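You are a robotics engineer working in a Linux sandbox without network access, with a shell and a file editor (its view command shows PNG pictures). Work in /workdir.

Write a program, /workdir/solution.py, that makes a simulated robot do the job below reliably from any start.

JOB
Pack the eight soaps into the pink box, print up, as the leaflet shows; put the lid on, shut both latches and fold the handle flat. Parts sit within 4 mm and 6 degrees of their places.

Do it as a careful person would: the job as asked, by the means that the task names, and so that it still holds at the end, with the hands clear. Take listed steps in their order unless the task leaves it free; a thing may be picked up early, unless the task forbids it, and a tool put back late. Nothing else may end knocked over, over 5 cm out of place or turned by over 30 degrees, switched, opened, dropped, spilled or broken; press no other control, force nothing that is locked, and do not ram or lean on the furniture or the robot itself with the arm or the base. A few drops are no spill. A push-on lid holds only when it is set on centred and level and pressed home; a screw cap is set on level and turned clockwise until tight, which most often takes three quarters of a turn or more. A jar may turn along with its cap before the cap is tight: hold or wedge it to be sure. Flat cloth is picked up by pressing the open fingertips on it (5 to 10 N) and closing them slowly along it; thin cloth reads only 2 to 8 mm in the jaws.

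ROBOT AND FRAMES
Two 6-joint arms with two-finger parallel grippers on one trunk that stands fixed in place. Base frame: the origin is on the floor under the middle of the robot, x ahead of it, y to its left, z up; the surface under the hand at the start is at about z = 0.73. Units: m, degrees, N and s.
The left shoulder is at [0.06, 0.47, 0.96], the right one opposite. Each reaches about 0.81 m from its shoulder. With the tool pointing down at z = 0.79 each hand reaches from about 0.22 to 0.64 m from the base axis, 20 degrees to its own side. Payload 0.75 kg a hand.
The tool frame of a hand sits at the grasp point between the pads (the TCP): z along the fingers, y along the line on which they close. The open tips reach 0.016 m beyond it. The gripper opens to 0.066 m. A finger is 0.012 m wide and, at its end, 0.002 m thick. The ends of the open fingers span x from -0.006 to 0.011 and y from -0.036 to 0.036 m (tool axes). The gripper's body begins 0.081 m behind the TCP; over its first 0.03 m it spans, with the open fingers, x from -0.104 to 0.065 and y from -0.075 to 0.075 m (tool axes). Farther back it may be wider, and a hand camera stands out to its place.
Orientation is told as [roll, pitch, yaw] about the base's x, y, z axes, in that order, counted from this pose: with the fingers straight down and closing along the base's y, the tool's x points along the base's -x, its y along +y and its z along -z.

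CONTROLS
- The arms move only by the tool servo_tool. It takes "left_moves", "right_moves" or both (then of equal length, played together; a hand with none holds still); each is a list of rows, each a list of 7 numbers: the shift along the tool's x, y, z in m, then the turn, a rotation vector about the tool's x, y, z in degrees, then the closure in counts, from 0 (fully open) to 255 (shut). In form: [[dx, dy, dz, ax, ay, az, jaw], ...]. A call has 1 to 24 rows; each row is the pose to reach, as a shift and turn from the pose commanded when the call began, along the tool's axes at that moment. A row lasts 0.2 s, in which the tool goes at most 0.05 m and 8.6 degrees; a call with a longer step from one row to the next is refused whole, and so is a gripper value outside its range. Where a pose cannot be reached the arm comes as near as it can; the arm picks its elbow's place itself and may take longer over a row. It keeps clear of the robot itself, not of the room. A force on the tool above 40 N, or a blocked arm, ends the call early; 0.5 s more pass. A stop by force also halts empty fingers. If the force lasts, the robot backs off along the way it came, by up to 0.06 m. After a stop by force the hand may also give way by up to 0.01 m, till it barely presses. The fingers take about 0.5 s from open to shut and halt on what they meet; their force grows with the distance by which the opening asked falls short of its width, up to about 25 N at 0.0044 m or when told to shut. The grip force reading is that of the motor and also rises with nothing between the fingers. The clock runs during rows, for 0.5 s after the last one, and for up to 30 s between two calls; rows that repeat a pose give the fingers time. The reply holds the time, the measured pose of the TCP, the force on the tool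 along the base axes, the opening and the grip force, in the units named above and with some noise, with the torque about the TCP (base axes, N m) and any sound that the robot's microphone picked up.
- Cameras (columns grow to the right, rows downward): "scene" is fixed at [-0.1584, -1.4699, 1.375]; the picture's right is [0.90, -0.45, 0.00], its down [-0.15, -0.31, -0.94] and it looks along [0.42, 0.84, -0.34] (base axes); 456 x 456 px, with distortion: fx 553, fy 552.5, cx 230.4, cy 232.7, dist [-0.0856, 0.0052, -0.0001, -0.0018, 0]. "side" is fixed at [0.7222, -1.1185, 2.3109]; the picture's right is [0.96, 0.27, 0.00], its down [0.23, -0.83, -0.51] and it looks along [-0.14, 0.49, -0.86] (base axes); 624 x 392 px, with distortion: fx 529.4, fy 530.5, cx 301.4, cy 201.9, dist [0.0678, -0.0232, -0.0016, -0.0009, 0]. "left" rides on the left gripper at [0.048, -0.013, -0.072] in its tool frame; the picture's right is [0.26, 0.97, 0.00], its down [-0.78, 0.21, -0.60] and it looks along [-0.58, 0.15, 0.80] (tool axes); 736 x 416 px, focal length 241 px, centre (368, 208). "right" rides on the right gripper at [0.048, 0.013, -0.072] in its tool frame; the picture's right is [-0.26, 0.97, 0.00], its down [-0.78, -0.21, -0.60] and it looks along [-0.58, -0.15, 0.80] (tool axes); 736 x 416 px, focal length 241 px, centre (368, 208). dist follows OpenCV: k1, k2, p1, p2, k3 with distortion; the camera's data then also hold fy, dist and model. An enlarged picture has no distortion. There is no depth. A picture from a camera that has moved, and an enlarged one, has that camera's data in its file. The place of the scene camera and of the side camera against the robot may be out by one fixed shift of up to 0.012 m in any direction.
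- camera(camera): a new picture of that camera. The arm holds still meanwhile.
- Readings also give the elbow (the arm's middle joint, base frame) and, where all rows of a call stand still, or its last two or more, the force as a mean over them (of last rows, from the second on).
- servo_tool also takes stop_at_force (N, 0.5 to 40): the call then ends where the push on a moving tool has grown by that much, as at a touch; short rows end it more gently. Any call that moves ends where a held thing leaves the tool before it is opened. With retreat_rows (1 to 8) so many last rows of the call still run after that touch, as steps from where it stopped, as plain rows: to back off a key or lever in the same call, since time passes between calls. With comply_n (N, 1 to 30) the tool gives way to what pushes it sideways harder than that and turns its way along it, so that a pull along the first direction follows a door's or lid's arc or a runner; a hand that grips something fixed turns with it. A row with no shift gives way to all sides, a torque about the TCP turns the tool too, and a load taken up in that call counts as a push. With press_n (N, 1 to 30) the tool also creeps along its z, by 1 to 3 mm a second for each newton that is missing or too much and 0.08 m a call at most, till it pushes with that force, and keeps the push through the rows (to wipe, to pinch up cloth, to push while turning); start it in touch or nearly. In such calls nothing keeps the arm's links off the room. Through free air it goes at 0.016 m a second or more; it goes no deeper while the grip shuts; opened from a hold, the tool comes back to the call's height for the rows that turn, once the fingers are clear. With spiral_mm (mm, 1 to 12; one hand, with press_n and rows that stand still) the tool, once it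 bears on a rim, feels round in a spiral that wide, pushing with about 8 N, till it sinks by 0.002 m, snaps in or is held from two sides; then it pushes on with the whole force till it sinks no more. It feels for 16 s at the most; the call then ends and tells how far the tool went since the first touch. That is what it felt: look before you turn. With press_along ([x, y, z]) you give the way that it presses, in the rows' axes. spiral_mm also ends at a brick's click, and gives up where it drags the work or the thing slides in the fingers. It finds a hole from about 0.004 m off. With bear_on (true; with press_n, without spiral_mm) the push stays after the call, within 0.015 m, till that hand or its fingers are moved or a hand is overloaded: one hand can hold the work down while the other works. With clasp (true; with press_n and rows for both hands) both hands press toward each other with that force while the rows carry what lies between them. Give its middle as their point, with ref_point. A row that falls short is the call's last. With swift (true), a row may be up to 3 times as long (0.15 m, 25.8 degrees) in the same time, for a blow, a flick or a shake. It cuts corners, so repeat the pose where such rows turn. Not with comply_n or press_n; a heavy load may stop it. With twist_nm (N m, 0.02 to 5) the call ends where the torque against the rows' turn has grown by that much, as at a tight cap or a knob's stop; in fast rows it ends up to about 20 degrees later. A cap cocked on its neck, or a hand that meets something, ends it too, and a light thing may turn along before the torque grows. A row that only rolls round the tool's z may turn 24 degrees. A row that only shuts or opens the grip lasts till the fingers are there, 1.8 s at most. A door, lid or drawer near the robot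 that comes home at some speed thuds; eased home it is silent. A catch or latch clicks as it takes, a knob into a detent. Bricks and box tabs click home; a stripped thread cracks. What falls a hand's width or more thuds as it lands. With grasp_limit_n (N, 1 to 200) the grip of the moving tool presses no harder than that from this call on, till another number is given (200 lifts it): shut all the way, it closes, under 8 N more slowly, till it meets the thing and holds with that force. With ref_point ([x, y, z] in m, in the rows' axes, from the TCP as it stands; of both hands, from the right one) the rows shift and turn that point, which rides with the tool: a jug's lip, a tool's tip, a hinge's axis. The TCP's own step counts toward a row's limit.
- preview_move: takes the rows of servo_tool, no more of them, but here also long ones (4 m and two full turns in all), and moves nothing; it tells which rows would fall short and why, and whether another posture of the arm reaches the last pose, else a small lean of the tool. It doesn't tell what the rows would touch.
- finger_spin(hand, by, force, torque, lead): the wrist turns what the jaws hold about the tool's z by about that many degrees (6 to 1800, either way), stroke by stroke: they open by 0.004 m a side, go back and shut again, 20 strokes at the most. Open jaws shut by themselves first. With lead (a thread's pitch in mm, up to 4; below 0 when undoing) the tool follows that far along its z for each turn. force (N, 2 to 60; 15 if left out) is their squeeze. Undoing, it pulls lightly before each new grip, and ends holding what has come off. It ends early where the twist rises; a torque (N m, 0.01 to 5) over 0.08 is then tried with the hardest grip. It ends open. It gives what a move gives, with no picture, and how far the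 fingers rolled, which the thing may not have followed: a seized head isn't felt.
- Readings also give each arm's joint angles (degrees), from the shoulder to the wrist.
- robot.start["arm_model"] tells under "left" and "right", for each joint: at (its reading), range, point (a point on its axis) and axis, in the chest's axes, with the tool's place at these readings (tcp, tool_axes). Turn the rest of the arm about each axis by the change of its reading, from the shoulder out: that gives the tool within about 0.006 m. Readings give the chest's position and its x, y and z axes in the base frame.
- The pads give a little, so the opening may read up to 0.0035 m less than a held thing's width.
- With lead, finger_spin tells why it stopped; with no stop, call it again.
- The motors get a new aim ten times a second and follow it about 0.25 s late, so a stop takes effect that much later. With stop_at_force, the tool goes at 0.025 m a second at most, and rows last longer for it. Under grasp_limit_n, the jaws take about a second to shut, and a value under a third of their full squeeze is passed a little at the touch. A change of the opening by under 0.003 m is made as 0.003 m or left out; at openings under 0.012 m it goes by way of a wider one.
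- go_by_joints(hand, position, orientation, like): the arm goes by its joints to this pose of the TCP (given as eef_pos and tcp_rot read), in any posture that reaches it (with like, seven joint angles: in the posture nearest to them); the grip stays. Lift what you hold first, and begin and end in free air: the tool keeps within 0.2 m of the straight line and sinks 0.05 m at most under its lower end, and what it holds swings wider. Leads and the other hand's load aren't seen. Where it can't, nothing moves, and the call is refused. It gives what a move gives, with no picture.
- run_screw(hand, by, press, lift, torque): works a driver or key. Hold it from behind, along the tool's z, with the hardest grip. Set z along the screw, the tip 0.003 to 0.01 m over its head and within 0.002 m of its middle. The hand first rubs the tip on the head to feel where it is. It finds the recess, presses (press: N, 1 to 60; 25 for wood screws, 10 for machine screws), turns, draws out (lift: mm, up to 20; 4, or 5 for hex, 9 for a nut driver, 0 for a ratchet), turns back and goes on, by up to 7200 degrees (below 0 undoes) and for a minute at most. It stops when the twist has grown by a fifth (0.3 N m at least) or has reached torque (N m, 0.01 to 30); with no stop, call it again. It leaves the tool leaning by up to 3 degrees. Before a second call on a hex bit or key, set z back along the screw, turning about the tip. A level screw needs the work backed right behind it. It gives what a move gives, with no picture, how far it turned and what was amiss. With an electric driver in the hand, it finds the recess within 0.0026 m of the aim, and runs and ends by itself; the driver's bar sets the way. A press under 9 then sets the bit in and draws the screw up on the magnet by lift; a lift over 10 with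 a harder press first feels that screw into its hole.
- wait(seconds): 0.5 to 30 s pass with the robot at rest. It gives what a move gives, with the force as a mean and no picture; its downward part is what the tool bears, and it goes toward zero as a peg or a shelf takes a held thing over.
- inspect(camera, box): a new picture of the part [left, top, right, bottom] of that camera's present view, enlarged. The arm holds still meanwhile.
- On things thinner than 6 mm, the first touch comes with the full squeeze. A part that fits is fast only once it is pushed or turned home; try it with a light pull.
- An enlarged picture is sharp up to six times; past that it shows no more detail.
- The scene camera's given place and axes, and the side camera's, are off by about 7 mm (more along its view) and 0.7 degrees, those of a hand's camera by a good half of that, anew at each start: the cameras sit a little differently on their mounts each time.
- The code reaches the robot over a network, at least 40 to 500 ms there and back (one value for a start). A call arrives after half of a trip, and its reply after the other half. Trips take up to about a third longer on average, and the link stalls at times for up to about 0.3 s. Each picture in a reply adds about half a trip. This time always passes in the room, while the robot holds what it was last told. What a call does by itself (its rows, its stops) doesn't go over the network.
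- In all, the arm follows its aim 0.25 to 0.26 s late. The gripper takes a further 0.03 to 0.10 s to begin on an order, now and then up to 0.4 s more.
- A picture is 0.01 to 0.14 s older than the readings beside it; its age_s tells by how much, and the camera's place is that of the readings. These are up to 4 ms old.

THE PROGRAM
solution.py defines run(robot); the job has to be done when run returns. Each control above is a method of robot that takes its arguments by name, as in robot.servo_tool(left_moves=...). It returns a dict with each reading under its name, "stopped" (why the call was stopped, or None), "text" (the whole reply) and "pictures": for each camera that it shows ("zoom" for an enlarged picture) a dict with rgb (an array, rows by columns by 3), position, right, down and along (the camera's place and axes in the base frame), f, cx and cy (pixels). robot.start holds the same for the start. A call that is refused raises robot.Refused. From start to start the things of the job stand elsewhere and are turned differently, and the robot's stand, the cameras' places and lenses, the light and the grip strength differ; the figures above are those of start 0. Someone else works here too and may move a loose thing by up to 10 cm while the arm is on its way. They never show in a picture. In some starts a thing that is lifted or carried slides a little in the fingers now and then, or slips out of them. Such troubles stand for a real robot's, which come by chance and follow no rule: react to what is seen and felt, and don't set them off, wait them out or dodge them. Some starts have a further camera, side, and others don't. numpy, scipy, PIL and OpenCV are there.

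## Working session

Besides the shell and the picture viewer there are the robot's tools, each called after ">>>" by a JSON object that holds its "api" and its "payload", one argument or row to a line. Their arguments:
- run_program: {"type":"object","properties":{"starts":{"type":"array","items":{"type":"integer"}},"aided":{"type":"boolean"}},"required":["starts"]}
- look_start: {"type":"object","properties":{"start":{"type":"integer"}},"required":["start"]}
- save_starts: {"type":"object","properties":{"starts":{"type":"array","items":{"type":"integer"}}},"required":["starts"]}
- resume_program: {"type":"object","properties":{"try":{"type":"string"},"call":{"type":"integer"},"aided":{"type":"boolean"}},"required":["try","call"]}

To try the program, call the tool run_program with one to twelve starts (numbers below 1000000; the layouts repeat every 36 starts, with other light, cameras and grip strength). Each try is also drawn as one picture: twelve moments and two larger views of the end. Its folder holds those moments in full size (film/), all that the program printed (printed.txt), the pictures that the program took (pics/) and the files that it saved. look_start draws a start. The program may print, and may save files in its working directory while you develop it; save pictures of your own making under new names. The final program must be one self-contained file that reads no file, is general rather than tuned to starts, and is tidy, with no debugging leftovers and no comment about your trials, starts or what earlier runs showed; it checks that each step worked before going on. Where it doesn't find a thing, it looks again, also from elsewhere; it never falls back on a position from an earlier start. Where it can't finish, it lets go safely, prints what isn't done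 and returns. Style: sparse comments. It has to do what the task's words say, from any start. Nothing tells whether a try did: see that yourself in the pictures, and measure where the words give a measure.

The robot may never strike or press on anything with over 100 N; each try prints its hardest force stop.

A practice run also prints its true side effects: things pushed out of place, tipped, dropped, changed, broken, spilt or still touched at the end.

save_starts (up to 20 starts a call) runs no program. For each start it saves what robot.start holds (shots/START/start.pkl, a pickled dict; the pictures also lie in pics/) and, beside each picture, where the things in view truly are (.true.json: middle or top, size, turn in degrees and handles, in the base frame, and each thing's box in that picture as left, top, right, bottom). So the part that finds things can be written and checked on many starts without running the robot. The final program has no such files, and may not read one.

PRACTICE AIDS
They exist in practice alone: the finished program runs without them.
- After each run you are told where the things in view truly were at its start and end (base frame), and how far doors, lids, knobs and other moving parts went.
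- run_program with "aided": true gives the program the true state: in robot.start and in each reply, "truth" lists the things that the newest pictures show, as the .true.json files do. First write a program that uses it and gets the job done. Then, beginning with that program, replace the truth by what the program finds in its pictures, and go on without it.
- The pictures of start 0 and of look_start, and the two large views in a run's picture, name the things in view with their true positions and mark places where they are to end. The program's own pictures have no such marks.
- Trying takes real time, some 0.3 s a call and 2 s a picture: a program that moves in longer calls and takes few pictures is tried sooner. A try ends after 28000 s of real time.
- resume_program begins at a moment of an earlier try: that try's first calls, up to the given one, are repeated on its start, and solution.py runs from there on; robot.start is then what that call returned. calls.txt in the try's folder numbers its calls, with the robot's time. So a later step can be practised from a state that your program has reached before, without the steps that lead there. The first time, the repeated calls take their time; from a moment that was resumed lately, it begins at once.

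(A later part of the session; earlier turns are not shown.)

```bash
cd /workdir/dev; cat src/a_core.py src/b_vision.py
```

```text
"""Pack eight soaps into the pink box, put the lid on, shut the latches, fold the handle."""
import base64
import itertools

import cv2
import numpy as np
from scipy.spatial.transform import Rotation

# ---------------------------------------------------------------- poses (4 x 4, or stacks of them)

DEG = np.pi / 180
TABLE = 0.73


def pose(p=(0, 0, 0), R=np.eye(3)):
    p, R = np.asarray(p, float), np.asarray(R)
    T = np.zeros(np.broadcast_shapes(p.shape[:-1], R.shape[:-2]) + (4, 4))
    T[..., :3, :3], T[..., :3, 3], T[..., 3, 3] = R, p, 1
    return T


def shift(x=0.0, y=0.0, z=0.0):
    return pose(np.stack(np.broadcast_arrays(x, y, z), -1))


def up(height):
    return shift(z=height)


def turn(axis, degrees):
    c, s = np.cos(degrees * DEG), np.sin(degrees * DEG)
    i, j = ((1, 2), (2, 0), (0, 1))['xyz'.index(axis)]
    T = np.tile(np.eye(4), np.shape(c) + (1, 1))
    T[..., i, i], T[..., i, j], T[..., j, i], T[..., j, j] = c, -s, s, c
    return T


def flat(x, y, yaw, z=TABLE):
    return shift(x, y, z) @ turn('z', yaw)


def inv(T):
    R = np.swapaxes(T[..., :3, :3], -1, -2)
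    return pose(-(R @ T[..., :3, 3:])[..., 0], R)


def apply(T, points):
    return np.asarray(points) @ np.swapaxes(T[..., :3, :3], -1, -2) + T[..., None, :3, 3]


def from_twist(twist):
    """Shift in m, then rotation vector in radians."""
    return pose(twist[..., :3], Rotation.from_rotvec(twist[..., 3:]).as_matrix())


def to_twist(T):
    return np.concatenate([T[..., :3, 3], Rotation.from_matrix(T[..., :3, :3]).as_rotvec()], -1)


def adjoint(T):
    R = T[:3, :3]
    return np.block([[R, np.cross(T[:3, 3], R.T).T], [np.zeros((3, 3)), R]])


def between(A, B, parts):
    """Poses at these parts of the straight way from A to B."""
    return A @ from_twist(np.outer(parts, to_twist(inv(A) @ B)))


def yaw_of(T):
    return np.arctan2(T[..., 1, 0], T[..., 0, 0]) / DEG


def tilt_of(T):
    return np.arccos(np.clip(T[..., 2, 2], -1, 1)) / DEG


def wrap(degrees, period=360):
    return (degrees + period / 2) % period - period / 2


def norm(v):
    return np.linalg.norm(v, axis=-1)


def unit(v):
    return v / (norm(v)[..., None] + 1e-12)


def spread(metres, degrees):
    return np.array([metres] * 3 + [degrees * DEG] * 3)


def grid(*axes):
    return np.stack(np.meshgrid(*axes, indexing='ij'), -1).reshape(-1, len(axes))


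# ---------------------------------------------------------------- the robot

HANDS = ('right', 'left')
SHOULDER = {'left': np.array([0.06, 0.47, 0.96]), 'right': np.array([0.06, -0.47, 0.96])}
UPPER_ARM, FOREARM, HAND = 0.3059, 0.3, 0.2
# Joints: azimuth, upper arm elevation, elbow bend, forearm roll, wrist bend, wrist roll.
JOINT_LOW = np.array([-110, 8, 6, -170, 10, -171])
JOINT_HIGH = np.array([110, 135, 150, 170, 123, 171])
STIFFNESS = np.array([3.3, 3.3, 0.65, 0.65])  # N m a degree, from the upper arm to the wrist bend
DOWN = pose(R=np.diag([-1.0, 1.0, -1.0]))
TIP = shift(0.0035, 0, 0.0156)
OPEN = 0.066


def joint_frames(hand, q):
    T, frames = pose(SHOULDER[hand]), []
    angles = np.moveaxis(q * [1, -1, 1, 1, 1, 1], -1, 0)
    for axis, angle, length in zip('zyyxyx', angles, (0, UPPER_ARM, FOREARM, 0, 0, HAND)):
        T = T @ turn(axis, angle)
        frames.append(T)
        T = T @ shift(length)
    return frames + [T @ turn('y', 90)]


def forward(hand, q):
    return joint_frames(hand, q)[-1]


def joints(hand, T):
    """Joint angles for a tool pose; beyond reach the elbow bend turns negative."""
    wrist = T[..., :3, 3] - HAND * T[..., :3, 2] - SHOULDER[hand]
    cos = (norm(wrist) ** 2 - UPPER_ARM ** 2 - FOREARM ** 2) / (2 * UPPER_ARM * FOREARM)
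    bend = np.arccos(np.clip(cos, -1, 1))
    azimuth = np.arctan2(wrist[..., 1], wrist[..., 0]) / DEG
    rise = (np.arctan2(wrist[..., 2], norm(wrist[..., :2]))
            + np.arctan2(FOREARM * np.sin(bend), UPPER_ARM + FOREARM * np.cos(bend))) / DEG
    M = inv(turn('z', azimuth) @ turn('y', bend / DEG - rise)) @ T @ turn('y', -90)
    return np.stack([azimuth, rise, bend / DEG - 100 * np.maximum(cos - 1, 0),
                     np.arctan2(M[..., 1, 0], -M[..., 2, 0]) / DEG,
                     np.arccos(np.clip(M[..., 0, 0], -1, 1)) / DEG,
                     np.arctan2(M[..., 0, 1], M[..., 0, 2]) / DEG], -1)


def joint_margin(q):
    return np.minimum(q - JOINT_LOW, JOINT_HIGH - q).min(-1)


def gravity_torques(hand, q, load):
    frames = joint_frames(hand, q)
    elbow, wrist, tool = (frames[i][..., :3, 3] for i in (2, 4, 6))
    gripper = (wrist + tool) / 2 - 0.01 * frames[6][..., :3, 0]
    torques = []
    for i, axis in ((1, 1), (2, 1), (3, 0), (4, 1)):
        masses = ((elbow, 1.0 * (i < 2)), (wrist, 1.0 * (i < 3)), (gripper, 0.9), (tool, load))
        moment = sum(mass * (place - frames[i][..., :3, 3]) for place, mass in masses)
        torques.append((np.cross(moment, [0, 0, -9.8]) * frames[i][..., :3, axis]).sum(-1))
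    return np.stack(torques, -1) * [-1, 1, 1, 1]


def bearing_down(hand, q):
    """How far each joint's command has to lead it for the tool to press down with one newton."""
    extra = np.zeros(q.shape)
    extra[..., 1:5] = (gravity_torques(hand, q, 1 / 9.8) - gravity_torques(hand, q, 0)) / STIFFNESS
    return extra


def finger_points(gap, heights=(0, 0.01, 0.02, 0.035, 0.057, 0.067)):
    """Corners of one finger's cross-sections at these heights over its tip, in the tool frame."""
    return np.array([[x, gap / 2 + y, 0.0156 - h] for h in heights
                     for x in (-0.0011 - 0.38 * h, 0.0079 + 0.21 * h + 0.3 * max(h - 0.035, 0))
                     for y in (0.09 * h, min(0.0023 + 0.42 * h, 0.028))])


# ---------------------------------------------------------------- the things

SOAP = {'red': np.array([0.113, 0.058, 0.035]), 'green': np.array([0.121, 0.060, 0.044]),
        'cream': np.array([0.113, 0.056, 0.030])}
NAMES = {kind: kind + ' soap' * (kind in SOAP) for kind in (*SOAP, 'box', 'lid', 'leaflet')}
MASS = {'red': 0.202, 'green': 0.28, 'cream': 0.165, 'lid': 0.2}

# The box's frame lies in the middle of its foot, the lid's in the middle of its lower edge,
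# a soap's in the middle of its printed face; x runs along each. Outlines are half length,
# half width and corner radius.
BOX_HEIGHT, BOX_FLOOR, SKIRT = 0.15, 0.003, 0.0157
RIM_OUT, RIM_IN = np.array([0.1462, 0.095, 0.0384]), np.array([0.1354, 0.084, 0.0287])
FOOT_OUT, FOOT_IN = np.array([0.1157, 0.0666, 0.021]), np.array([0.1141, 0.0647, 0.019])
BRACKET = np.array([0.1606, 0.0459, 0.137])
LID_OUT, LID_SEAT = np.array([0.1513, 0.1, 0.0425]), 0.139


def outline_distance(points, outline):
    q = np.abs(points[..., :2]) - outline[..., :2] + outline[..., 2:]
    return norm(np.maximum(q, 0)) + np.minimum(q.max(-1), 0) - outline[..., 2]


def outline_points(outline, z, along=18, across=8, corner=5):
    """Points and outward normals round a rounded rectangle."""
    a, b, r = outline
    angles = (np.arange(4 * corner) + 0.5) / corner * np.pi / 2
    rows = [[np.sign(c) * (a - r) + r * c, np.sign(s) * (b - r) + r * s, z, c, s, 0]
            for c, s in zip(np.cos(angles), np.sin(angles))]
    for s in (1, -1):
        rows += [[t * (a - r), s * b, z, 0, s, 0] for t in np.linspace(-1, 1, along)]
        rows += [[s * a, t * (b - r), z, s, 0, 0] for t in np.linspace(-1, 1, across)]
    return np.hsplit(np.array(rows), 2)


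def block_corners(low, high):
    return grid(*zip(low, high))


# ---------------------------------------------------------------- pictures

PRINT_CELL = 0.001
PRINTS = {kind: cv2.imdecode(np.frombuffer(base64.b64decode(text), np.uint8), 0).astype(np.float32)
          for kind, text in PRINT_PICTURES.items()}
# Glare on the film begins at these multiples of the wrapper's own brightness.
GLARE = {'red': 2.25, 'green': 2.25, 'cream': 1.3}


def blur(image, sigma):
    return cv2.GaussianBlur(image, (0, 0), sigma)


def sample(image, pixels):
    maps = (pixels - 0.5).astype(np.float32).reshape(-1, pixels.shape[-2], 2)
    return cv2.remap(image, maps, None, cv2.INTER_LINEAR).reshape(pixels.shape[:-1] + image.shape[2:])


class View:
    """A hand camera's picture. Poses given to the fitting functions are in this camera's frame."""

    def __init__(self, picture, balance=1.0):
        self.rgb = blur(np.minimum(picture['rgb'] * (balance / np.min(balance)), 255).astype(np.float32), 0.6)
        self.grey = self.rgb.mean(2)
        self.f, self.centre = picture['f'], np.array([picture['cx'], picture['cy']])
        self.free = np.zeros(self.grey.shape, np.float32)
        self.free[4:-4, 4:-4] = 1

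    def project(self, points):
        return points[..., :2] / np.maximum(points[..., 2:], 0.004) * self.f + self.centre

    def hide(self, points, margin=4):
        points = points[points[:, 2] > 0.01]
        if len(points) < 3:
            return
        hull = cv2.convexHull(np.round(self.project(points)).astype(np.int32))
        cv2.fillConvexPoly(self.free, hull, 0)
        cv2.polylines(self.free, [hull], True, 0, 2 * margin)

    def hide_fingers(self, mount, gap):
        for side in (1, -1):
            self.hide(apply(inv(mount), finger_points(gap, (0, 0.057, 0.072, 0.086)) * [1, side, 1]))

    def rectify(self, image, T, shape, cell):
        """The x-y plane of T as a picture with x to the right and y down, and where it is seen."""
        rows, columns = ((np.arange(n) - (n - 1) / 2) * cell for n in shape)
        points = rows[:, None, None] * T[:3, 1] + columns[:, None] * T[:3, 0] + T[:3, 3]
        pixels = self.project(points)
        coarse = 0.4 * cell * self.f / max(T[2, 3], 0.05)
        seen = (sample(self.free, pixels) > 0.99) & (points[..., 2] > 0.02)
        return sample(blur(image, coarse) if coarse > 0.6 else image, pixels), seen.astype(np.float32)


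class Sighting:
    """A thing's pose in the camera frame, with the information on a twist applied before it."""

    def __init__(self, T, information, match, seen):
        self.T, self.information, self.match, self.seen = T, information, match, seen


# ---------------------------------------------------------------- colours

NEUTRAL = 0.4


def ramp(value, low, high):
    return np.clip((value - low) / (high - low), 0, 1)


def redness(rgb):
    return (rgb[..., 0] - rgb[..., 1]) / (rgb[..., 0] + rgb[..., 1] + 10)


def yellowness(rgb):
    return (rgb[..., 1] - rgb[..., 2]) / (rgb[..., 1] + rgb[..., 2] + 10)


def blueness(rgb):
    return (rgb[..., 2] - rgb[..., 0]) / (rgb[..., 2] + rgb[..., 0] + 10)


def pinkness(rgb):
    return np.exp(-((redness(rgb) - 0.15) / 0.095) ** 4)


def washed_out(rgb):
    return ramp(rgb[..., 0], 240, 250)


def colour_map(view, kind):
    red, yellow = redness(view.rgb), yellowness(view.rgb)
    if kind == 'box':
        return pinkness(view.rgb) * ramp(-yellow, -0.08, -0.04)
    level = np.percentile(view.grey[view.free == view.free.max()], 35)
    bright = ramp(view.grey / level, 1.1, 1.4) * ramp(-np.abs(red), -0.09, -0.06)
    # White print and glare count neither for nor against a coloured wrapper.
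    if kind == 'red':
        return np.maximum(ramp(red, 0.08, 0.22), NEUTRAL * bright)
    if kind == 'green':
        return np.maximum(ramp(yellow - red, 0.06, 0.14) * ramp(-red, -0.015, 0.015), NEUTRAL * bright)
    return bright * ramp(yellow, 0.01, 0.045) if kind == 'cream' else bright


def find_blobs(view, camera, kind, half, z, count, margin=0.012, cell=0.005):
    """Likely places (x, y, yaw, score) of a rectangle of this colour at height z, best first."""
    middle = np.array([0.55, -0.22])
    shape = (int(1.6 / cell) | 1, int(0.9 / cell) | 1)
    colour, seen = view.rectify(colour_map(view, kind), inv(camera) @ shift(*middle, z), shape, cell)
    colour = (colour - NEUTRAL) * seen
    n = int((norm(half) + margin) / cell) + 1
    cells = grid(*[np.arange(-n, n + 1) * cell] * 2)[:, ::-1]
    yaws, scores = np.arange(0, 180, 7.5), []
    for yaw in yaws:
        outside = (np.abs(cells @ turn('z', yaw)[:2, :2]) - half).max(1).reshape(2 * n + 1, -1)
        kernel = np.where(outside < 0, 1, -0.5 * (outside < margin)) / (outside < 0).sum()
        scores.append(cv2.filter2D(colour, -1, kernel.astype(np.float32), borderType=cv2.BORDER_CONSTANT))
    best, turns, found = np.max(scores, 0), np.argmax(scores, 0), []
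    while len(found) < count and best.max() > 0.15:
        row, column = np.unravel_index(best.argmax(), shape)
        place = middle + (np.array([column, row]) - (np.array(shape[::-1]) - 1) / 2) * cell
        found.append((*place, yaws[turns[row, column]], best.max()))
        cv2.circle(best, (int(column), int(row)), int(1.8 * half[1] / cell), 0, -1)
    return found


# ---------------------------------------------------------------- soaps, by their print

def print_detail(patch, seen, sigma):
    def mean(image, s):
        return blur(image * seen, s) / (blur(seen, s) + 1e-3)

    detail = mean(patch, sigma) - mean(patch, 3.5 * sigma)
    energy = mean(detail ** 2, 9)
    return detail / np.sqrt(energy + 0.3 * energy[seen > 0].mean() + 1e-3)


def search_print(view, kind, T, reach, turns):
    """The poses near T at which the print fits best, one for each turn, best first."""
    cell = 2 * PRINT_CELL
    model = cv2.resize(PRINTS[kind], None, fx=0.5, fy=0.5, interpolation=cv2.INTER_AREA)
    model = print_detail(model, np.ones_like(model), 0.9)
    n, found = int(reach / cell), []
    for angle in turns:
        turned = T @ turn('z', angle)
        patch, seen = view.rectify(view.grey, turned, np.add(model.shape, 2 * n), cell)
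        if seen.sum() > 0.25 * model.size:
            scores = cv2.matchTemplate(print_detail(patch, seen, 0.9) * seen, model, cv2.TM_CCORR)
            _, score, _, (column, row) = cv2.minMaxLoc(scores)
            found.append((score, turned @ shift((column - n) * cell, (row - n) * cell)))
    return [T for _, T in sorted(found, key=lambda item: -item[0])]


def fit_print(view, kind, T):
    model = PRINTS[kind]
    rows, columns = ((np.arange(n) - (n - 1) / 2) * PRINT_CELL for n in model.shape)
    points = grid(rows, columns, [0.0])[:, [1, 0, 2]]
    finest = max(0.8, 0.7 * norm(T[:3, 3]) / view.f / PRINT_CELL)
    for sigma in (2.5, 2.5, 2, 2, 1.5, 1.5, 1, 1, 0, 0, 0):
        sigma = max(sigma, finest)
        patch, seen = view.rectify(view.grey, T, model.shape, PRINT_CELL)
        if seen.any():
            glare = blur(patch, 1) > GLARE[kind] * np.percentile(patch[seen > 0], 25)
            seen *= blur(glare * seen, 2) < 0.12
        weight = cv2.erode(seen, np.ones((3, 3)), borderValue=0).ravel()
        if weight.mean() < 0.2:
            return None
        wanted, got = print_detail(model, seen, sigma), print_detail(patch, seen, sigma)
        down, right = np.gradient((wanted + got) / 2, PRINT_CELL)
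        ray = points - inv(T)[:3, 3]
        slope = np.c_[right.ravel(), down.ravel()]
        slope = np.c_[slope, -(slope * ray[:, :2]).sum(1) / ray[:, 2]]
        J = np.c_[slope, np.cross(points, slope)]
        error = (wanted - got).ravel()
        robust = weight / (1 + blur((wanted - got) ** 2, 2).ravel() / 0.25)
        information = J.T * robust @ J / (10 * sigma ** 2 * (error ** 2 @ robust / robust.sum() + 0.02))
        normal = J.T * robust @ J + np.diag(spread(0.002, 1.5 if sigma > 1.8 else 4) ** -2)
        T = T @ from_twist(np.linalg.solve(normal, J.T @ (robust * error)))
    wanted, got = wanted.ravel() * weight, got.ravel() * weight
    back = adjoint(inv(T))
    return Sighting(T, back.T @ information @ back, wanted @ got / (norm(wanted) * norm(got)), weight.mean())


def see_soap(view, kind, T, reach=0.012, turns=(-8, -4, 0, 4, 8), tries=2):
    for guess in search_print(view, kind, T, reach, turns)[:tries]:
        sighting = fit_print(view, kind, guess)
        if sighting and 0.4 < sighting.match < 0.85:
            sighting = fit_print(view, kind, sighting.T)
        as_expected = sighting and (np.abs(to_twist(inv(T) @ sighting.T)) < spread(0.003, 4)).all()
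        if sighting and sighting.match > (0.45 if as_expected else 0.6):
            return sighting
    return None


# ---------------------------------------------------------------- fingers, box and lid, by their edges

def edge_pixels(view, T, points, along, outward):
    pixels = view.project(apply(T, points))
    normals = unit(view.project(apply(T, points + 1e-4 * along)) - pixels)[:, ::-1] * [1, -1]
    side = ((view.project(apply(T, points + 1e-4 * outward)) - pixels) * normals).sum(1)
    return pixels, normals * np.sign(side)[:, None]


def find_edges(view, pixels, normals, radius, rate):
    """How far along its normal the edge lies from each pixel, and how clear it is."""
    steps = np.arange(-radius - 2, radius + 2.01, 0.5)
    line = pixels[:, None] + steps[:, None] * normals[:, None]
    tangents = (normals[:, ::-1] * [1, -1])[:, None]
    profile = np.mean([sample(view.rgb, line + k * tangents) for k in (-3, -1.5, 0, 1.5, 3)], 0)
    slope, steps, each = norm(profile[:, 5:-3] - profile[:, 3:-5]), steps[4:-4], np.arange(len(pixels))
    score = rate(profile[:, :-8], profile[:, 8:]) * np.sqrt(slope / (slope.max(1, keepdims=True) + 1e-6))
    k = np.clip((score * np.exp(-0.5 * (steps / radius) ** 2)).argmax(1), 3, len(steps) - 4)
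    clear = score[each, k]
    k = k - 2 + np.argmax([slope[each, k + i] for i in range(-2, 3)], 0)
    a, b, c = (slope[each, k + i] for i in (-1, 0, 1))
    offsets = steps[k] + 0.5 * np.clip(0.5 * (a - c) / np.minimum(a - 2 * b + c, -1e-6), -1, 1)
    return offsets, clear * (sample(view.free, pixels + offsets[:, None] * normals) > 0.99)


def fit_edges(view, T, edges, radii, prior=spread(0.02, 5)):
    """edges(eye) gives the visible points, their directions along and outward, and a rating of colours."""
    moved = np.zeros(6)
    for radius in radii:
        points, along, outward, rate = edges(inv(T)[:3, 3])
        pixels, normals = edge_pixels(view, T, points, along, outward)
        offsets, clear = find_edges(view, pixels, normals, radius, rate)
        shown = (sample(view.free, pixels) > 0.99) & (apply(T, points)[:, 2] > 0.02)
        used = shown & (clear > 0.25)
        if used.sum() < 12:
            return None
        targets, normals = (pixels + offsets[:, None] * normals)[used], normals[used]
        for _ in range(5):
            P = apply(T, points[used])
            error = ((targets - view.project(P)) * normals).sum(1)
            slope = np.c_[normals, -(normals * P[:, :2]).sum(1) / P[:, 2]] * view.f / P[:, 2:]
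            J = np.c_[slope, np.cross(P, slope)]
            weight = 1 / (1 + (error / max(0.5, radius / 4 - 0.3)) ** 2)
            information = J.T * weight @ J
            step = np.linalg.solve(information + np.diag(prior ** -2.0), J.T @ (weight * error) - moved / prior ** 2)
            T, moved = from_twist(step) @ T, moved + step
    return Sighting(T, information, (np.abs(error) < 1).sum() / shown.sum(), shown.mean())


def pink_edge(inner, outer):
    return pinkness(inner) * ramp(np.abs(redness(inner) - redness(outer)), 0, 0.1)


def brighter(a, b):
    return np.log((a.sum(-1) + 10) / (b.sum(-1) + 10))


def finger_edges(gap):
    lines = (((0.00856, 0.0023, 0.01555), (0.01587, 0.01735, -0.02), np.linspace(0.08, 0.7, 10)),
             ((0.0079, -0.0001, 0.01555), (-0.00114, -0.0001, 0.01555), np.linspace(0.3, 0.75, 5)),
             ((-0.00114, -0.0001, 0.01555), (-0.02105, 0.0054, -0.04), np.linspace(0.08, 0.9, 12)))
    points = np.vstack([a + np.outer(parts, np.subtract(b, a)) for a, b, parts in lines])
    along = np.vstack([np.tile(np.subtract(b, a), (len(parts), 1)) for a, b, parts in lines])
    one = (points + [0, gap / 2, 0], along, points - [0, 0.008, -0.015])
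    both = [np.vstack([v, v * [1, -1, 1]]) for v in one]
    return lambda eye: (*both, lambda inner, outer: ramp(brighter(outer, inner), 0, 0.5))


def see_fingers(view, mount, gap):
    edges = finger_edges(gap)
    points, along, outward, _ = edges(None)
    T = inv(mount)
    normals = edge_pixels(view, T, points, along, outward)[1]
    shifts = grid(*[np.arange(-0.013, 0.0131, 0.001)] * 3)
    pixels = view.project(apply(T, points) + shifts[:, None])
    light = np.log(blur(view.grey, 1.5) + 5)
    score = np.clip(sample(light, pixels + 3 * normals) - sample(light, pixels - 3 * normals), -0.2, 0.35)
    return fit_edges(view, pose(shifts[score.sum(1).argmax()]) @ T, edges, (6, 4, 3, 3), spread(0.006, 0.3))


def box_edges(eye):
    def ray_at(points, z):
        return points + (eye - points) * (z - points[:, 2:]) / (eye[2] - points[:, 2:] + 1e-9)

    def facing(points, outward):
        return (unit(eye - points) * outward).sum(1)

    top, opening = outline_points(RIM_OUT, BOX_HEIGHT), outline_points(RIM_IN, BOX_HEIGHT)
    skirt, foot = outline_points(RIM_OUT, BOX_HEIGHT - SKIRT), outline_points(FOOT_OUT, 0.001)
    ends = grid([1, -1], np.linspace(-0.8, 0.8, 6), [1]) * BRACKET
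    bracket = ends, np.sign(ends) * [1, 0, 0]
    parts = ((opening, np.full(len(opening[0]), True)),
             (top, facing(*top) < 0),
             (skirt, (facing(*skirt) > 0.02) & (facing(*skirt) < 0.2) & (np.abs(skirt[0][:, 1]) > 0.065)),
             (foot, (facing(*foot) > 0.2) & (np.abs(foot[0][:, 1]) > 0.065)
              & (outline_distance(ray_at(foot[0], BOX_HEIGHT - SKIRT), RIM_OUT) > 0.004)),
             (bracket, (facing(*bracket) < 0) & (outline_distance(ray_at(ends, BOX_HEIGHT), RIM_OUT) > 0.003)))
    points, outward = (np.vstack([part[i][visible] for part, visible in parts]) for i in (0, 1))
    is_opening = (np.arange(len(points)) < len(opening[0]))[:, None]

    def rate(inner, outer):
        return np.where(is_opening, np.maximum(pinkness(outer), washed_out(outer)) * ramp(brighter(outer, inner), 0, 0.2),
                        np.maximum(pink_edge(inner, outer), washed_out(inner) * ramp(brighter(inner, outer), 0, 0.25)))

    return points, np.cross([0, 0, 1], outward), outward, rate


LID_PROFILE = np.array([[0, 0], [0, 0.0107], [0.0009, 0.0127], [0.002, 0.0135]])


def lid_edges(eye):
    points, outward = outline_points(LID_OUT, 0, 36, corner=8)
    rays = unit(eye - points)
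    near = (rays * outward).sum(1)
    keep = (np.abs(points[:, 1]) > 0.052) & ((near > 0.2) | (rays[:, 2] > 0.25))
    points, outward, near = points[keep], outward[keep], near[keep]
    rings = points - LID_PROFILE[:, None, :1] * outward + LID_PROFILE[:, None, 1:] * [0, 0, 1]
    outermost = (((rings - eye) * outward).sum(-1) / np.maximum(eye[2] - rings[..., 2], 0.01)).argmax(0) * (near < 0)

    def rate(inner, outer):
        contrast = np.maximum(ramp(brighter(inner, outer), 0, 0.25), ramp(redness(outer) - redness(inner), 0.03, 0.1))
        return contrast * ramp(-redness(inner), -0.09, -0.05)

    return (rings[outermost, np.arange(len(points))], np.cross([0, 0, 1], outward),
            outward - np.outer(near, [0, 0, 1]), rate)


def wall_edges(eye):
    """The foot of the box and the upright outlines of its corners, where the lid and the latches don't hide them."""
    foot, outward = outline_points(FOOT_IN + 0.0033, 0, 0, 0, 30)
    rising = outline_points(RIM_IN + 0.0026, BOX_HEIGHT, 0, 0, 30)[0] - foot
    shown = ((eye - foot) * np.cross(np.cross([0, 0, 1], outward), rising)).sum(1) > 0
    turning, parts = np.flatnonzero(shown != np.roll(shown, 1)), np.linspace(0.1, 0.8, 15)
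    corners = np.repeat(turning, len(parts))
    upright = foot[corners] + np.tile(parts, len(turning))[:, None] * rising[corners], rising[corners], outward[corners]
    foot, outward = outline_points(FOOT_IN + 0.0028, 0.0019, 8, 7, 2)
    near = (unit(eye - foot) * outward).sum(1) > 0.2
    level = foot[near], np.cross([0, 0, 1], outward[near]), outward[near] - [0, 0, 1]
    points, along, outward = (np.vstack(pair) for pair in zip(upright, level))
    x, y, z = np.abs(ray := np.linspace(points, eye, 80)).transpose(2, 0, 1)
    hidden = (((outline_distance(ray, LID_OUT) < 0.004) & (np.abs(z - 0.146) < 0.016))
              | ((np.abs(x - 0.165) < 0.024) & (y < 0.035) & (np.abs(z - 0.126) < 0.031))
              | ((x < 0.165) & (y < 0.049) & (np.abs(z - 0.128) < 0.012))).any(0)
    return points[~hidden], along[~hidden], outward[~hidden], pink_edge


def latch_lines(eye, lines):
    """Level lines across the latch on the near end; they show only from low down."""
    lines = np.array(lines) * [np.sign(eye[0]), 1, 1]
    points = (lines[:, None] + grid([0], np.linspace(-0.025, 0.025, 8 * (eye[2] < 0.16)), [0])).reshape(-1, 3)
    return points, np.zeros_like(points) + [0, 1, 0], (points - [0, 0, 0.134]) * [0, 0, 1]


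def closed_edges(eye):
    """The box with its lid on: lid, walls, the gaps round the bar that carries a latch, and the flap's end."""
    seat = np.array([0, 0, LID_SEAT])
    points, *rest = lid_edges(eye - seat)
    *edges, rates = zip(
        (points + seat, *rest), wall_edges(eye),
        (*latch_lines(eye, [[0.1574, 0, 0.1379], [0.1541, 0, 0.1302]]),
         lambda inner, outer: pinkness(inner) * ramp(brighter(inner, outer), 0, 0.3)),
        (*latch_lines(eye, [[0.1687, 0, 0.1026]]),
         lambda inner, outer: pink_edge(outer, inner) * ramp(-redness(inner), -0.09, -0.05)))
    part = np.repeat(range(len(rates)), [len(points) for points in edges[0]])[:, None]
    return (*map(np.vstack, edges), lambda inner, outer: np.choose(part, [rate(inner, outer) for rate in rates]))


def search_outline(view, T, edges, reach=54):
    """T shifted across the picture to where the edges fit best."""
    points, along, outward, rate = edges(inv(T)[:3, 3])
    if not len(points):
        return T
    pixels, normals = edge_pixels(view, T, points, along, outward)
    shifts = grid(*[np.arange(-reach, reach + 1, 2)] * 2)
    pixels, across = pixels[:, None] + shifts, 3 * normals[:, None]
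    score = rate(sample(view.rgb, pixels - across), sample(view.rgb, pixels + across)) * sample(view.free, pixels)
    return shift(*shifts[score.sum(0).argmax()] * np.median(apply(T, points)[:, 2]) / view.f) @ T


def see_outline(view, T, edges, radii=(12, 8, 6, 4, 3, 3), match=0.5):
    sighting = fit_edges(view, T, edges, radii)
    return sighting if sighting and sighting.match > match else None


def follow_outline(view, T, edges):
    """The best fit of an outline near T; long edges alone also fit when it is shifted along them."""
    best = see_outline(view, T, edges, (6, 4, 3, 3))
    for along in (0, None, 0.016, -0.016):
        if best and best.match > 0.93:
            break
        start = search_outline(view, T, edges) if along is None else (best.T if best and along else T) @ shift(along)
        best = see_outline(view, start, edges, match=best.match + 0.02 if best else 0.5) or best
    return best


def see_nearest(view, T, edges):
    """The fit of an outline that is nearest to T, since edges behind the thing may fit as well."""
    fits = [see_outline(view, T, edges, (16, 12, 8, 6, 4, 3, 3)[start:]) for start in (4, 2, 0)]
    return max(filter(None, fits), key=lambda fit: fit.match - 0.08 * fits.index(fit), default=None)
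```

```bash
cd /workdir/dev; cat src/c_world.py src/d_room.py src/e_arm.py
```

```text
# ---------------------------------------------------------------- where things and hands truly are

# An arm's errors: joint offsets, sag under gravity, the tool's and the shoulder's seat, and a
# part that wanders with the posture.
ERROR_SPREAD = np.r_[1.5, 2, 2, 3, 3, 3.5, 0.15, 0.3, 1.5, 1.5,
                     spread(0.003, 1), spread(0.004, 0.4), spread(0.0007, 0.15)]
ERRORS = len(ERROR_SPREAD)


def true_tool(hand, q, error, load):
    bent = q + error[..., :6]
    bent[..., 1:5] += error[..., 6:10] * (gravity_torques(hand, q, load) + [10, -4, 0, 0])
    seat = pose(SHOULDER[hand]) @ from_twist(error[..., 16:22]) @ pose(-SHOULDER[hand])
    return seat @ forward(hand, bent) @ from_twist(error[..., 10:16] + error[..., 22:])


class Thing:
    def __init__(self, kind, slots):
        self.kind, self.name, self.slots = kind, NAMES[kind], slots
        self.z = self.table_z = TABLE + (SOAP[kind][2] if kind in SOAP else 0)
        self.lean = self.slot = None
        self.found = self.known = self.packed = False


class Estimate:
    """A Kalman filter over both arms' errors and the place (x, y, yaw) of each thing."""

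    def __init__(self):
        self.x, self.P = np.zeros(2 * ERRORS), np.diag(np.tile(ERROR_SPREAD, 2) ** 2)
        self.slots = {hand: np.arange(ERRORS) + i * ERRORS for i, hand in enumerate(HANDS)}
        self.last_joints = {hand: np.zeros(6) for hand in HANDS}

    def new_thing(self, kind):
        self.x, self.P = np.pad(self.x, (0, 3)), np.pad(self.P, (0, 3))
        return Thing(kind, np.arange(len(self.x) - 3, len(self.x)))

    def put(self, thing, T, z=None, doubt=(0.1, 0.1, 30)):
        self.x[thing.slots] = T[0, 3], T[1, 3], yaw_of(T)
        self.P[thing.slots] = self.P[:, thing.slots] = 0
        self.loosen(thing, doubt)
        thing.z, thing.lean = z or thing.z, None

    def loosen(self, thing, doubt):
        self.P[thing.slots, thing.slots] += np.square(doubt)

    def pose(self, thing):
        level = flat(*self.x[thing.slots], thing.z)
        return level if thing.lean is None else level @ thing.lean

    def tool(self, hand, q, load):
        return true_tool(hand, q, self.x[self.slots[hand]], load)

    def joints(self, hand, T, load):
        """The joint readings at which the tool truly is at T."""
        aim = T
        for _ in range(4):
            q = joints(hand, aim)
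            q[..., 2] = np.maximum(q[..., 2], 1)
            aim = forward(hand, q) @ inv(self.tool(hand, q, load)) @ T
        return joints(hand, aim)

    def follow(self, hand, q):
        kept = np.exp(-norm((q - self.last_joints[hand]) / [40, 40, 40, 80, 80, 120]))
        slots = self.slots[hand][-6:]
        self.x[slots] *= kept
        self.P[slots] *= kept
        self.P[:, slots] *= kept
        self.P[slots, slots] += (1 - kept ** 2) * ERROR_SPREAD[-6:] ** 2
        self.last_joints[hand] = q

    def doubt_arm(self, hand, doubt):
        slots = self.slots[hand][-6:]
        self.P[slots, slots] += doubt ** 2

    def update(self, thing, view, sighting, limit=35):
        """Takes in a sighting; False if it doesn't fit the thing lying level where it was."""
        slots = np.r_[self.slots[view.hand], thing.slots]
        carry = adjoint(sighting.T)
        noise = (np.linalg.inv(sighting.information + np.diag(spread(0.1, 30) ** -2))
                 + carry * spread(0.0004, 0.4 if thing.kind in SOAP else 0.1) ** 2 @ carry.T)
        x, step = self.x, 1e-5
        for _ in range(4):
            trial = x[slots] + step * np.eye(len(slots) + 1)[:, 1:]
            camera = true_tool(view.hand, view.q, trial[:, :ERRORS], view.load) @ view.mount
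            miss = to_twist(sighting.T @ inv(flat(*trial[:, ERRORS:].T, thing.z)) @ camera)
            H = (miss[0] - miss[1:]).T / step
            news = miss[0] + H @ (x - self.x)[slots]
            shared = self.P[:, slots] @ H.T
            trust = np.linalg.inv(H @ shared[slots] + noise)
            x = self.x + shared @ trust @ news
        self.surprise = news @ trust @ news  # DEBUG
        if news @ trust @ news > limit:
            return False
        self.x, self.P = x, self.P - shared @ trust @ shared.T
        self.P = (self.P + self.P.T) / 2
        return True


# ---------------------------------------------------------------- clearances

# Each thing as upright prisms: half length, half width, corner radius, bottom, top.
PRISMS = {kind: [(length / 2 + 0.004, width / 2, 0.002, -height, 0)] for kind, (length, width, height) in SOAP.items()}
PRISMS['lid'] = [(*LID_OUT, 0, 0.021), (0.161, 0.038, 0, 0, 0.018), (0.058, 0.005, 0, 0, 0.057)]
PRISMS['box'] = [(0.123, 0.073, 0.026, 0, 0.048), (0.134, 0.083, 0.032, 0.055, 0.13), (*RIM_OUT, 0.132, BOX_HEIGHT),
                 (0.165, 0.046, 0, 0.095, 0.14)]
PRISMS['leaflet'] = [(0.08, 0.215, 0, 0, 0.3)]
LEANING = turn('y', 27) @ shift(0.08)


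def prism_points(a, b, r, bottom, top):
    ring = outline_points((a, b, r), 0, int(2 * a / 0.03) + 2, int(2 * b / 0.03) + 2, 2 if r > 0.01 else 1)[0]
    inner = grid(*(np.linspace(-c, c, int(2 * c / 0.05) + 2)[1:-1] for c in (a, b)), [bottom])
    return np.vstack([ring + [0, 0, bottom], ring + [0, 0, top], inner])


BODY = {kind: np.vstack([prism_points(*prism) for prism in prisms]) for kind, prisms in PRISMS.items()}
# With what the box overhangs, and the room that the lid needs to be lifted.
SPACE = {**BODY, 'box': np.vstack([BODY['box'], BODY['box'][BODY['box'][:, 2] > 0.135] * [1, 1, 0.1]]),
         'lid': np.vstack([BODY['lid'], prism_points(0.161, 0.038, 0, 0.1, 0.135), prism_points(*LID_OUT, 0.1, 0.135)])}


def gripper_points(gap):
    # Lower edges of the finger rail and of the two cameras: x, y and height over the tips.
    edges = (((-0.018, 0.02, 0.09), (-0.018, 0.075, 0.09), 5), ((0.018, 0.02, 0.09), (0.018, 0.075, 0.09), 5),
             ((0.018, 0.075, 0.115), (-0.018, 0.075, 0.115), 2), ((0.05, 0.016, 0.089), (0.065, 0.016, 0.101), 2),
             ((0.065, 0.016, 0.115), (0.065, 0.016, 0.13), 2), ((-0.102, 0.022, 0.111), (-0.06, 0.022, 0.131), 5),
             ((-0.111, 0.022, 0.132), (-0.09, 0.022, 0.155), 2), ((0.032, 0.025, 0.14), (0.032, 0.025, 0.26), 4),
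             ((-0.032, 0.025, 0.16), (-0.032, 0.025, 0.26), 3))
    body = np.vstack([np.linspace(*edge) for edge in edges]) * [1, 1, -1] + [0, 0, TIP[2, 3]]
    half = np.vstack([finger_points(gap), body])
    return np.vstack([half, half * [1, -1, 1]])


def gaps(layout, points):
    """The least distance of each cloud of points to each thing of a layout {thing: pose}."""
    result = []
    for thing, T in layout.items():
        local = apply(inv(T), points)
        least = 1.0
        for *outline, bottom, top in PRISMS[thing.kind]:
            out = outline_distance(local, np.array(outline))
            over = np.maximum(bottom - local[..., 2], local[..., 2] - top)
            distance = np.hypot(np.maximum(out, 0), np.maximum(over, 0)) + np.minimum(np.maximum(out, over), 0)
            least = np.minimum(least, distance.min(-1))
        result.append(least)
    return np.stack(result, -1)


def body_gap(hand, q, points):
    """The least distance of the tool's points to the two steps round the robot's base that it keeps out of."""
    x, _, z = np.moveaxis(apply(forward(hand, q), points), -1, 0)
    return np.minimum(np.maximum(x - 0.17, z - 0.84), np.maximum(x - 0.15, z - 0.92)).min(-1)


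def wall_gap(points):
    """The least distance to the walls of each cloud of points that reaches into the box, in the box's frame."""
    height = np.minimum(points[..., 2:] / BOX_HEIGHT, 1)
    inside = -outline_distance(points, FOOT_IN + height * (RIM_IN - FOOT_IN))
    over = points[..., 2] - BOX_HEIGHT
    return np.where((inside > 0) & (over > 0), np.hypot(inside, over), np.maximum(inside, over)).min(-1)


def without(layout, *things):
    return {thing: T for thing, T in layout.items() if thing not in things}


def grip_pose(tilt, offset=0.0, depth=0.014):
    """The tool in a thing's frame: tips this far along x and under the top, pointing toward x by tilt."""
    return shift(offset, 0, -depth) @ turn('y', -tilt) @ DOWN @ inv(TIP)


# ---------------------------------------------------------------- moving an arm

# How far each joint's command has to lead it, going up and going down, and how much that varies.
LEAD = np.array([[0.2, 1.6, 0.5, 0.1, 0.2, 0.4], [-0.2, -0.6, -0.4, -0.5, -0.3, -0.1]])
LEAD_RANGE = np.array([1.1, 1.5, 1.3, 1.5, 1.0, 1.3])


class Setback(Exception):
    """A step didn't work, or found things changed."""


def camera_mount(hand):
    side = 1 if hand == 'right' else -1
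    axes = [[-0.256 * side, 0.9667, 0], [-0.7758, -0.2054 * side, -0.5966], [-0.5768, -0.1528 * side, 0.8025]]
    return pose((0.0483, 0.0129 * side, -0.0722), Rotation.from_matrix(np.transpose(axes)).as_matrix())


def camera_place(picture):
    return pose(picture['position'], np.c_[picture['right'], picture['down'], picture['along']])


class Arm:
    def __init__(self, robot, hand, estimate):
        self.robot, self.hand, self.estimate = robot, hand, estimate
        self.mount, self.balance = camera_mount(hand), 1.0
        self.held, self.grasp, self.opening, self.clicked = None, None, OPEN, False
        self.lead, self.adrift = LEAD.copy(), False
        self.read(robot.start)
        self.command, self.learnt_at, self.given_mount = self.q, self.q, camera_mount(hand)
        self.given_mount[:, 3] = (inv(forward(hand, self.q)) @ camera_place(robot.start['pictures'][hand]))[:, 3]

    @property
    def load(self):
        return MASS[self.held.kind] if self.held else 0.0

    @property
    def tool(self):
        return self.estimate.tool(self.hand, self.q, self.load)

    @property
    def pressed(self):
        return norm(self.force) > 15

    def joints_for(self, T):
        return self.estimate.joints(self.hand, T, self.load)

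    def points(self):
        own = gripper_points(self.gap)
        return np.vstack([own, apply(self.grasp, BODY[self.held.kind])]) if self.held else own

    def room(self, T, layout):
        """The least distance of the hand at T to the things and to the robot's body."""
        return min(gaps(layout, apply(T, self.points())).min(), body_gap(self.hand, self.joints_for(T), self.points()))

    def read(self, reply):
        R = Rotation.from_euler('xyz', reply[self.hand + '_tcp_rot'], degrees=True).as_matrix()
        self.q = joints(self.hand, pose(reply[self.hand + '_eef_pos'], R @ DOWN[:3, :3]))
        self.gap, self.posture = reply[self.hand + '_finger_gap'], reply[self.hand + '_joint angles']
        self.force = np.array(reply[self.hand + '_contact_force'])
        self.clicked |= 'click' in reply.get('text', '')
        self.adrift |= 'out of reach' in reply.get('text', '')

    def play(self, commands, **options):
        """Runs through these commanded joint angles, one a row."""
        jaw = float(np.clip(255 * (1 - self.opening / OPEN), 0, 255))
        for first in range(0, len(commands), 24):
            part = np.array(commands[first:first + 24])
            steps = to_twist(inv(forward(self.hand, self.command)) @ forward(self.hand, part)) / spread(1, 1)
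            reply = self.robot.servo_tool(**{self.hand + '_moves': [[*map(float, s), jaw] for s in steps]}, **options)
            self.read(reply)
            self.command = part[-1]
            if reply['stopped'] or np.abs(self.command - self.q).max() > 25:
                self.command, self.adrift = self.q, True
                raise Setback(f'the {self.hand} arm was stopped')

    def take_bearings(self):
        """Rows count from the commanded pose, which is no longer known once a row has fallen short or stopped."""
        T = forward(self.hand, self.q)
        angles = Rotation.from_matrix((T @ DOWN)[:3, :3]).as_euler('xyz', degrees=True)
        self.command, self.adrift = self.q, False
        self.read(self.robot.go_by_joints(hand=self.hand, position=T[:3, 3].tolist(), orientation=angles.tolist(),
                                          like=list(self.posture)))

    def rows(self, corners, step, dwell=False):
        """Rows through these joint angles that ease in and out of each."""
        rows, corners = [], np.clip(corners, JOINT_LOW + [0, 1, 0, 0, 0, 0], JOINT_HIGH + 2)
        for a, b in zip([self.command, *corners], corners):
            for n in itertools.count(1):
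                parts = np.linspace(0, 1, n + 1)
                way = a + np.outer(0.3 * parts + 0.35 * (1 - np.cos(np.pi * parts)), b - a)
                T = forward(self.hand, way)
                moves = to_twist(inv(T[:-1]) @ T[1:])
                if norm(moves[:, :3]).max() < step and norm(moves[:, 3:]).max() < min(8, 250 * step) * DEG:
                    break
            rows += list(way[1:]) + [b] * dwell
        return rows + [b] * (not dwell)

    def go(self, way, step=0.02, learn=True, dwell=False):
        """Moves through these joint readings, leading each joint by what its friction takes."""
        way, commands = [self.q, *way], [self.command]
        for a, b in zip(way, way[1:]):
            lead = np.where(np.abs(b - a) > 0.06, np.where(b > a, *self.lead), commands[-1] - b)
            commands.append(b + lead)
        self.play(self.rows(commands[1:], step, dwell))
        if learn and not (self.pressed or self.adrift):
            change = way[-1] - way[-2]
            correction = 0.8 * (self.command - self.q - np.where(change > 0, *self.lead))
            used = np.array([change > 0.06, change < -0.06])
            # Far from where they were learnt, both leads of a joint are off alike.
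            self.lead += correction * (used | (used.any(0) & (np.abs(self.q - self.learnt_at).max() > 12)))
            self.lead, self.learnt_at = np.clip(self.lead, LEAD - LEAD_RANGE, LEAD + LEAD_RANGE), self.q

    def press(self, T, force):
        """Moves to a pose on a surface, bearing down on it with this force."""
        q = self.joints_for(T)
        extra = force * bearing_down(self.hand, q)
        rising = np.where(np.abs(q - self.q) > 1, q > self.q, extra > 0)
        self.play(self.rows([q + extra + np.where(rising, *self.lead)], 0.01))

    def line(self, *targets, step=0.02, learn=False):
        """Moves straight to each of these true poses in turn."""
        way = []
        for a, b in zip([self.tool, *targets], targets):
            count = int(norm(a[:3, 3] - b[:3, 3]) / 0.04) + 1
            way += list(self.joints_for(between(a, b, np.arange(1, count + 1) / count)))
        if joint_margin(np.array(way)).min() < -3:
            raise Setback(f'the {self.hand} arm cannot reach')
        self.go(way, step, learn)

    def miss(self, T, point=TIP):
        """How far this point of the tool is from where it would be at T, in base axes."""
        return (self.tool @ point)[:3, 3] - (T @ point)[:3, 3]

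    def settle(self, T, point=TIP, across=0.0008, upright=0.003, tries=6):
        """Brings a point of the tool onto its place; the other joints make up for the sticky shoulder."""
        for _ in range(tries):
            miss, turned = self.miss(T, point), norm(to_twist(inv(T) @ self.tool)[3:]) / DEG
            if norm(miss[:2]) < across and abs(miss[2]) < upright and turned < 1.2:
                return True
            if self.pressed:
                break
            wanted = self.joints_for(T)
            at = self.estimate.tool(self.hand, wanted + np.eye(7)[:, 1:] * 0.01, self.load) @ point
            J = np.c_[at[1:, :3, 3] - at[0, :3, 3], to_twist(inv(at[0]) @ at[1:])[:, 3:]].T / 0.01
            J /= np.array([across, across, upright, *[1.2 * DEG] * 3])[:, None]
            error, best = self.q - wanted, None
            for free in itertools.product((False, True), repeat=6):
                free, left = np.array(free), error.copy()
                if free.any():
                    left[free] = -np.linalg.lstsq(J[:, free], J[:, ~free] @ error[~free], rcond=None)[0]
                scatter = norm(J.T) * [0.05, 0.25, 0.12, 0.15, 0.12, 0.15] * free
                cost = norm(J @ left) ** 2 + norm(scatter) ** 2
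                if best is None or cost < best[0]:
                    best = cost, wanted + left
            if np.abs(best[1] - self.q).max() <= 0.06:
                break
            self.go([best[1]])
        return norm(self.miss(T, point)[:2]) < 2 * across

    def raised(self, q, height):
        T = shift(z=height) @ forward(self.hand, q)
        wrist = T[:3, 3] - HAND * T[:3, 2] - SHOULDER[self.hand]
        room = np.sqrt(0.595 ** 2 - wrist[2] ** 2)
        T[:2, 3] -= unit(wrist[:2]) * max(norm(wrist[:2]) - room, 0)
        return np.clip(joints(self.hand, T), JOINT_LOW, JOINT_HIGH) if height else q

    def travel(self, T, layout):
        """Goes to T by the lowest way that clears the things of the layout."""
        goal, points, best = self.joints_for(T), self.points(), None
        if joint_margin(goal) < -3:
            raise Setback(f'the {self.hand} arm cannot reach')
        for up, down in sorted(itertools.product((0, 0.03, 0.06, 0.1, 0.14, 0.19, 0.25), repeat=2), key=sum):
            corners = [self.q, self.raised(self.q, up), self.raised(goal, down), goal]
            way = np.vstack([np.linspace(a, b, int(np.abs(b - a).max() / 2.5) + 2) for a, b in zip(corners, corners[1:])])
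            tools = self.estimate.tool(self.hand, way, self.load)
            clouds = apply(tools, points)
            room = np.c_[gaps(layout, clouds), clouds[..., 2].min(1) - TABLE, body_gap(self.hand, way, points)]
            need = 0.025
            for end in (0, -1):
                away = norm(clouds - clouds[end])[:, ::8].max(1) - np.abs(tools[:, 2, 3] - tools[end, 2, 3])
                need = np.minimum(need, room[end] - 0.002 + 0.3 * np.maximum(away - 0.03, 0)[:, None])
            slack = (room - need).min()
            if best is None or slack > best[0]:
                best = slack, [b for a, b in zip(corners, corners[1:]) if b is not a]
            if slack >= 0:
                break
        if best[0] < -0.02:
            raise Setback(f'the {self.hand} arm finds no clear way')
        if self.adrift:
            self.take_bearings()
        self.go(best[1], 0.03 if self.held else 0.045, dwell=True)

    def fingers(self, opening, **options):
        self.opening = opening
        self.play([self.command] * 3, **options)

    def picture(self):
        for _ in range(3):
            before = self.tool
            picture = self.robot.camera(camera=self.hand)['pictures'][self.hand]
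            self.q = joints(self.hand, camera_place(picture) @ inv(self.given_mount))
            if (np.abs(to_twist(inv(before) @ self.tool)) < spread(0.0007, 0.2)).all():
                break
        view = View(picture, self.balance)
        view.hand, view.q, view.load, view.mount = self.hand, self.q, self.load, self.mount
        self.estimate.follow(self.hand, self.q)
        return view
```

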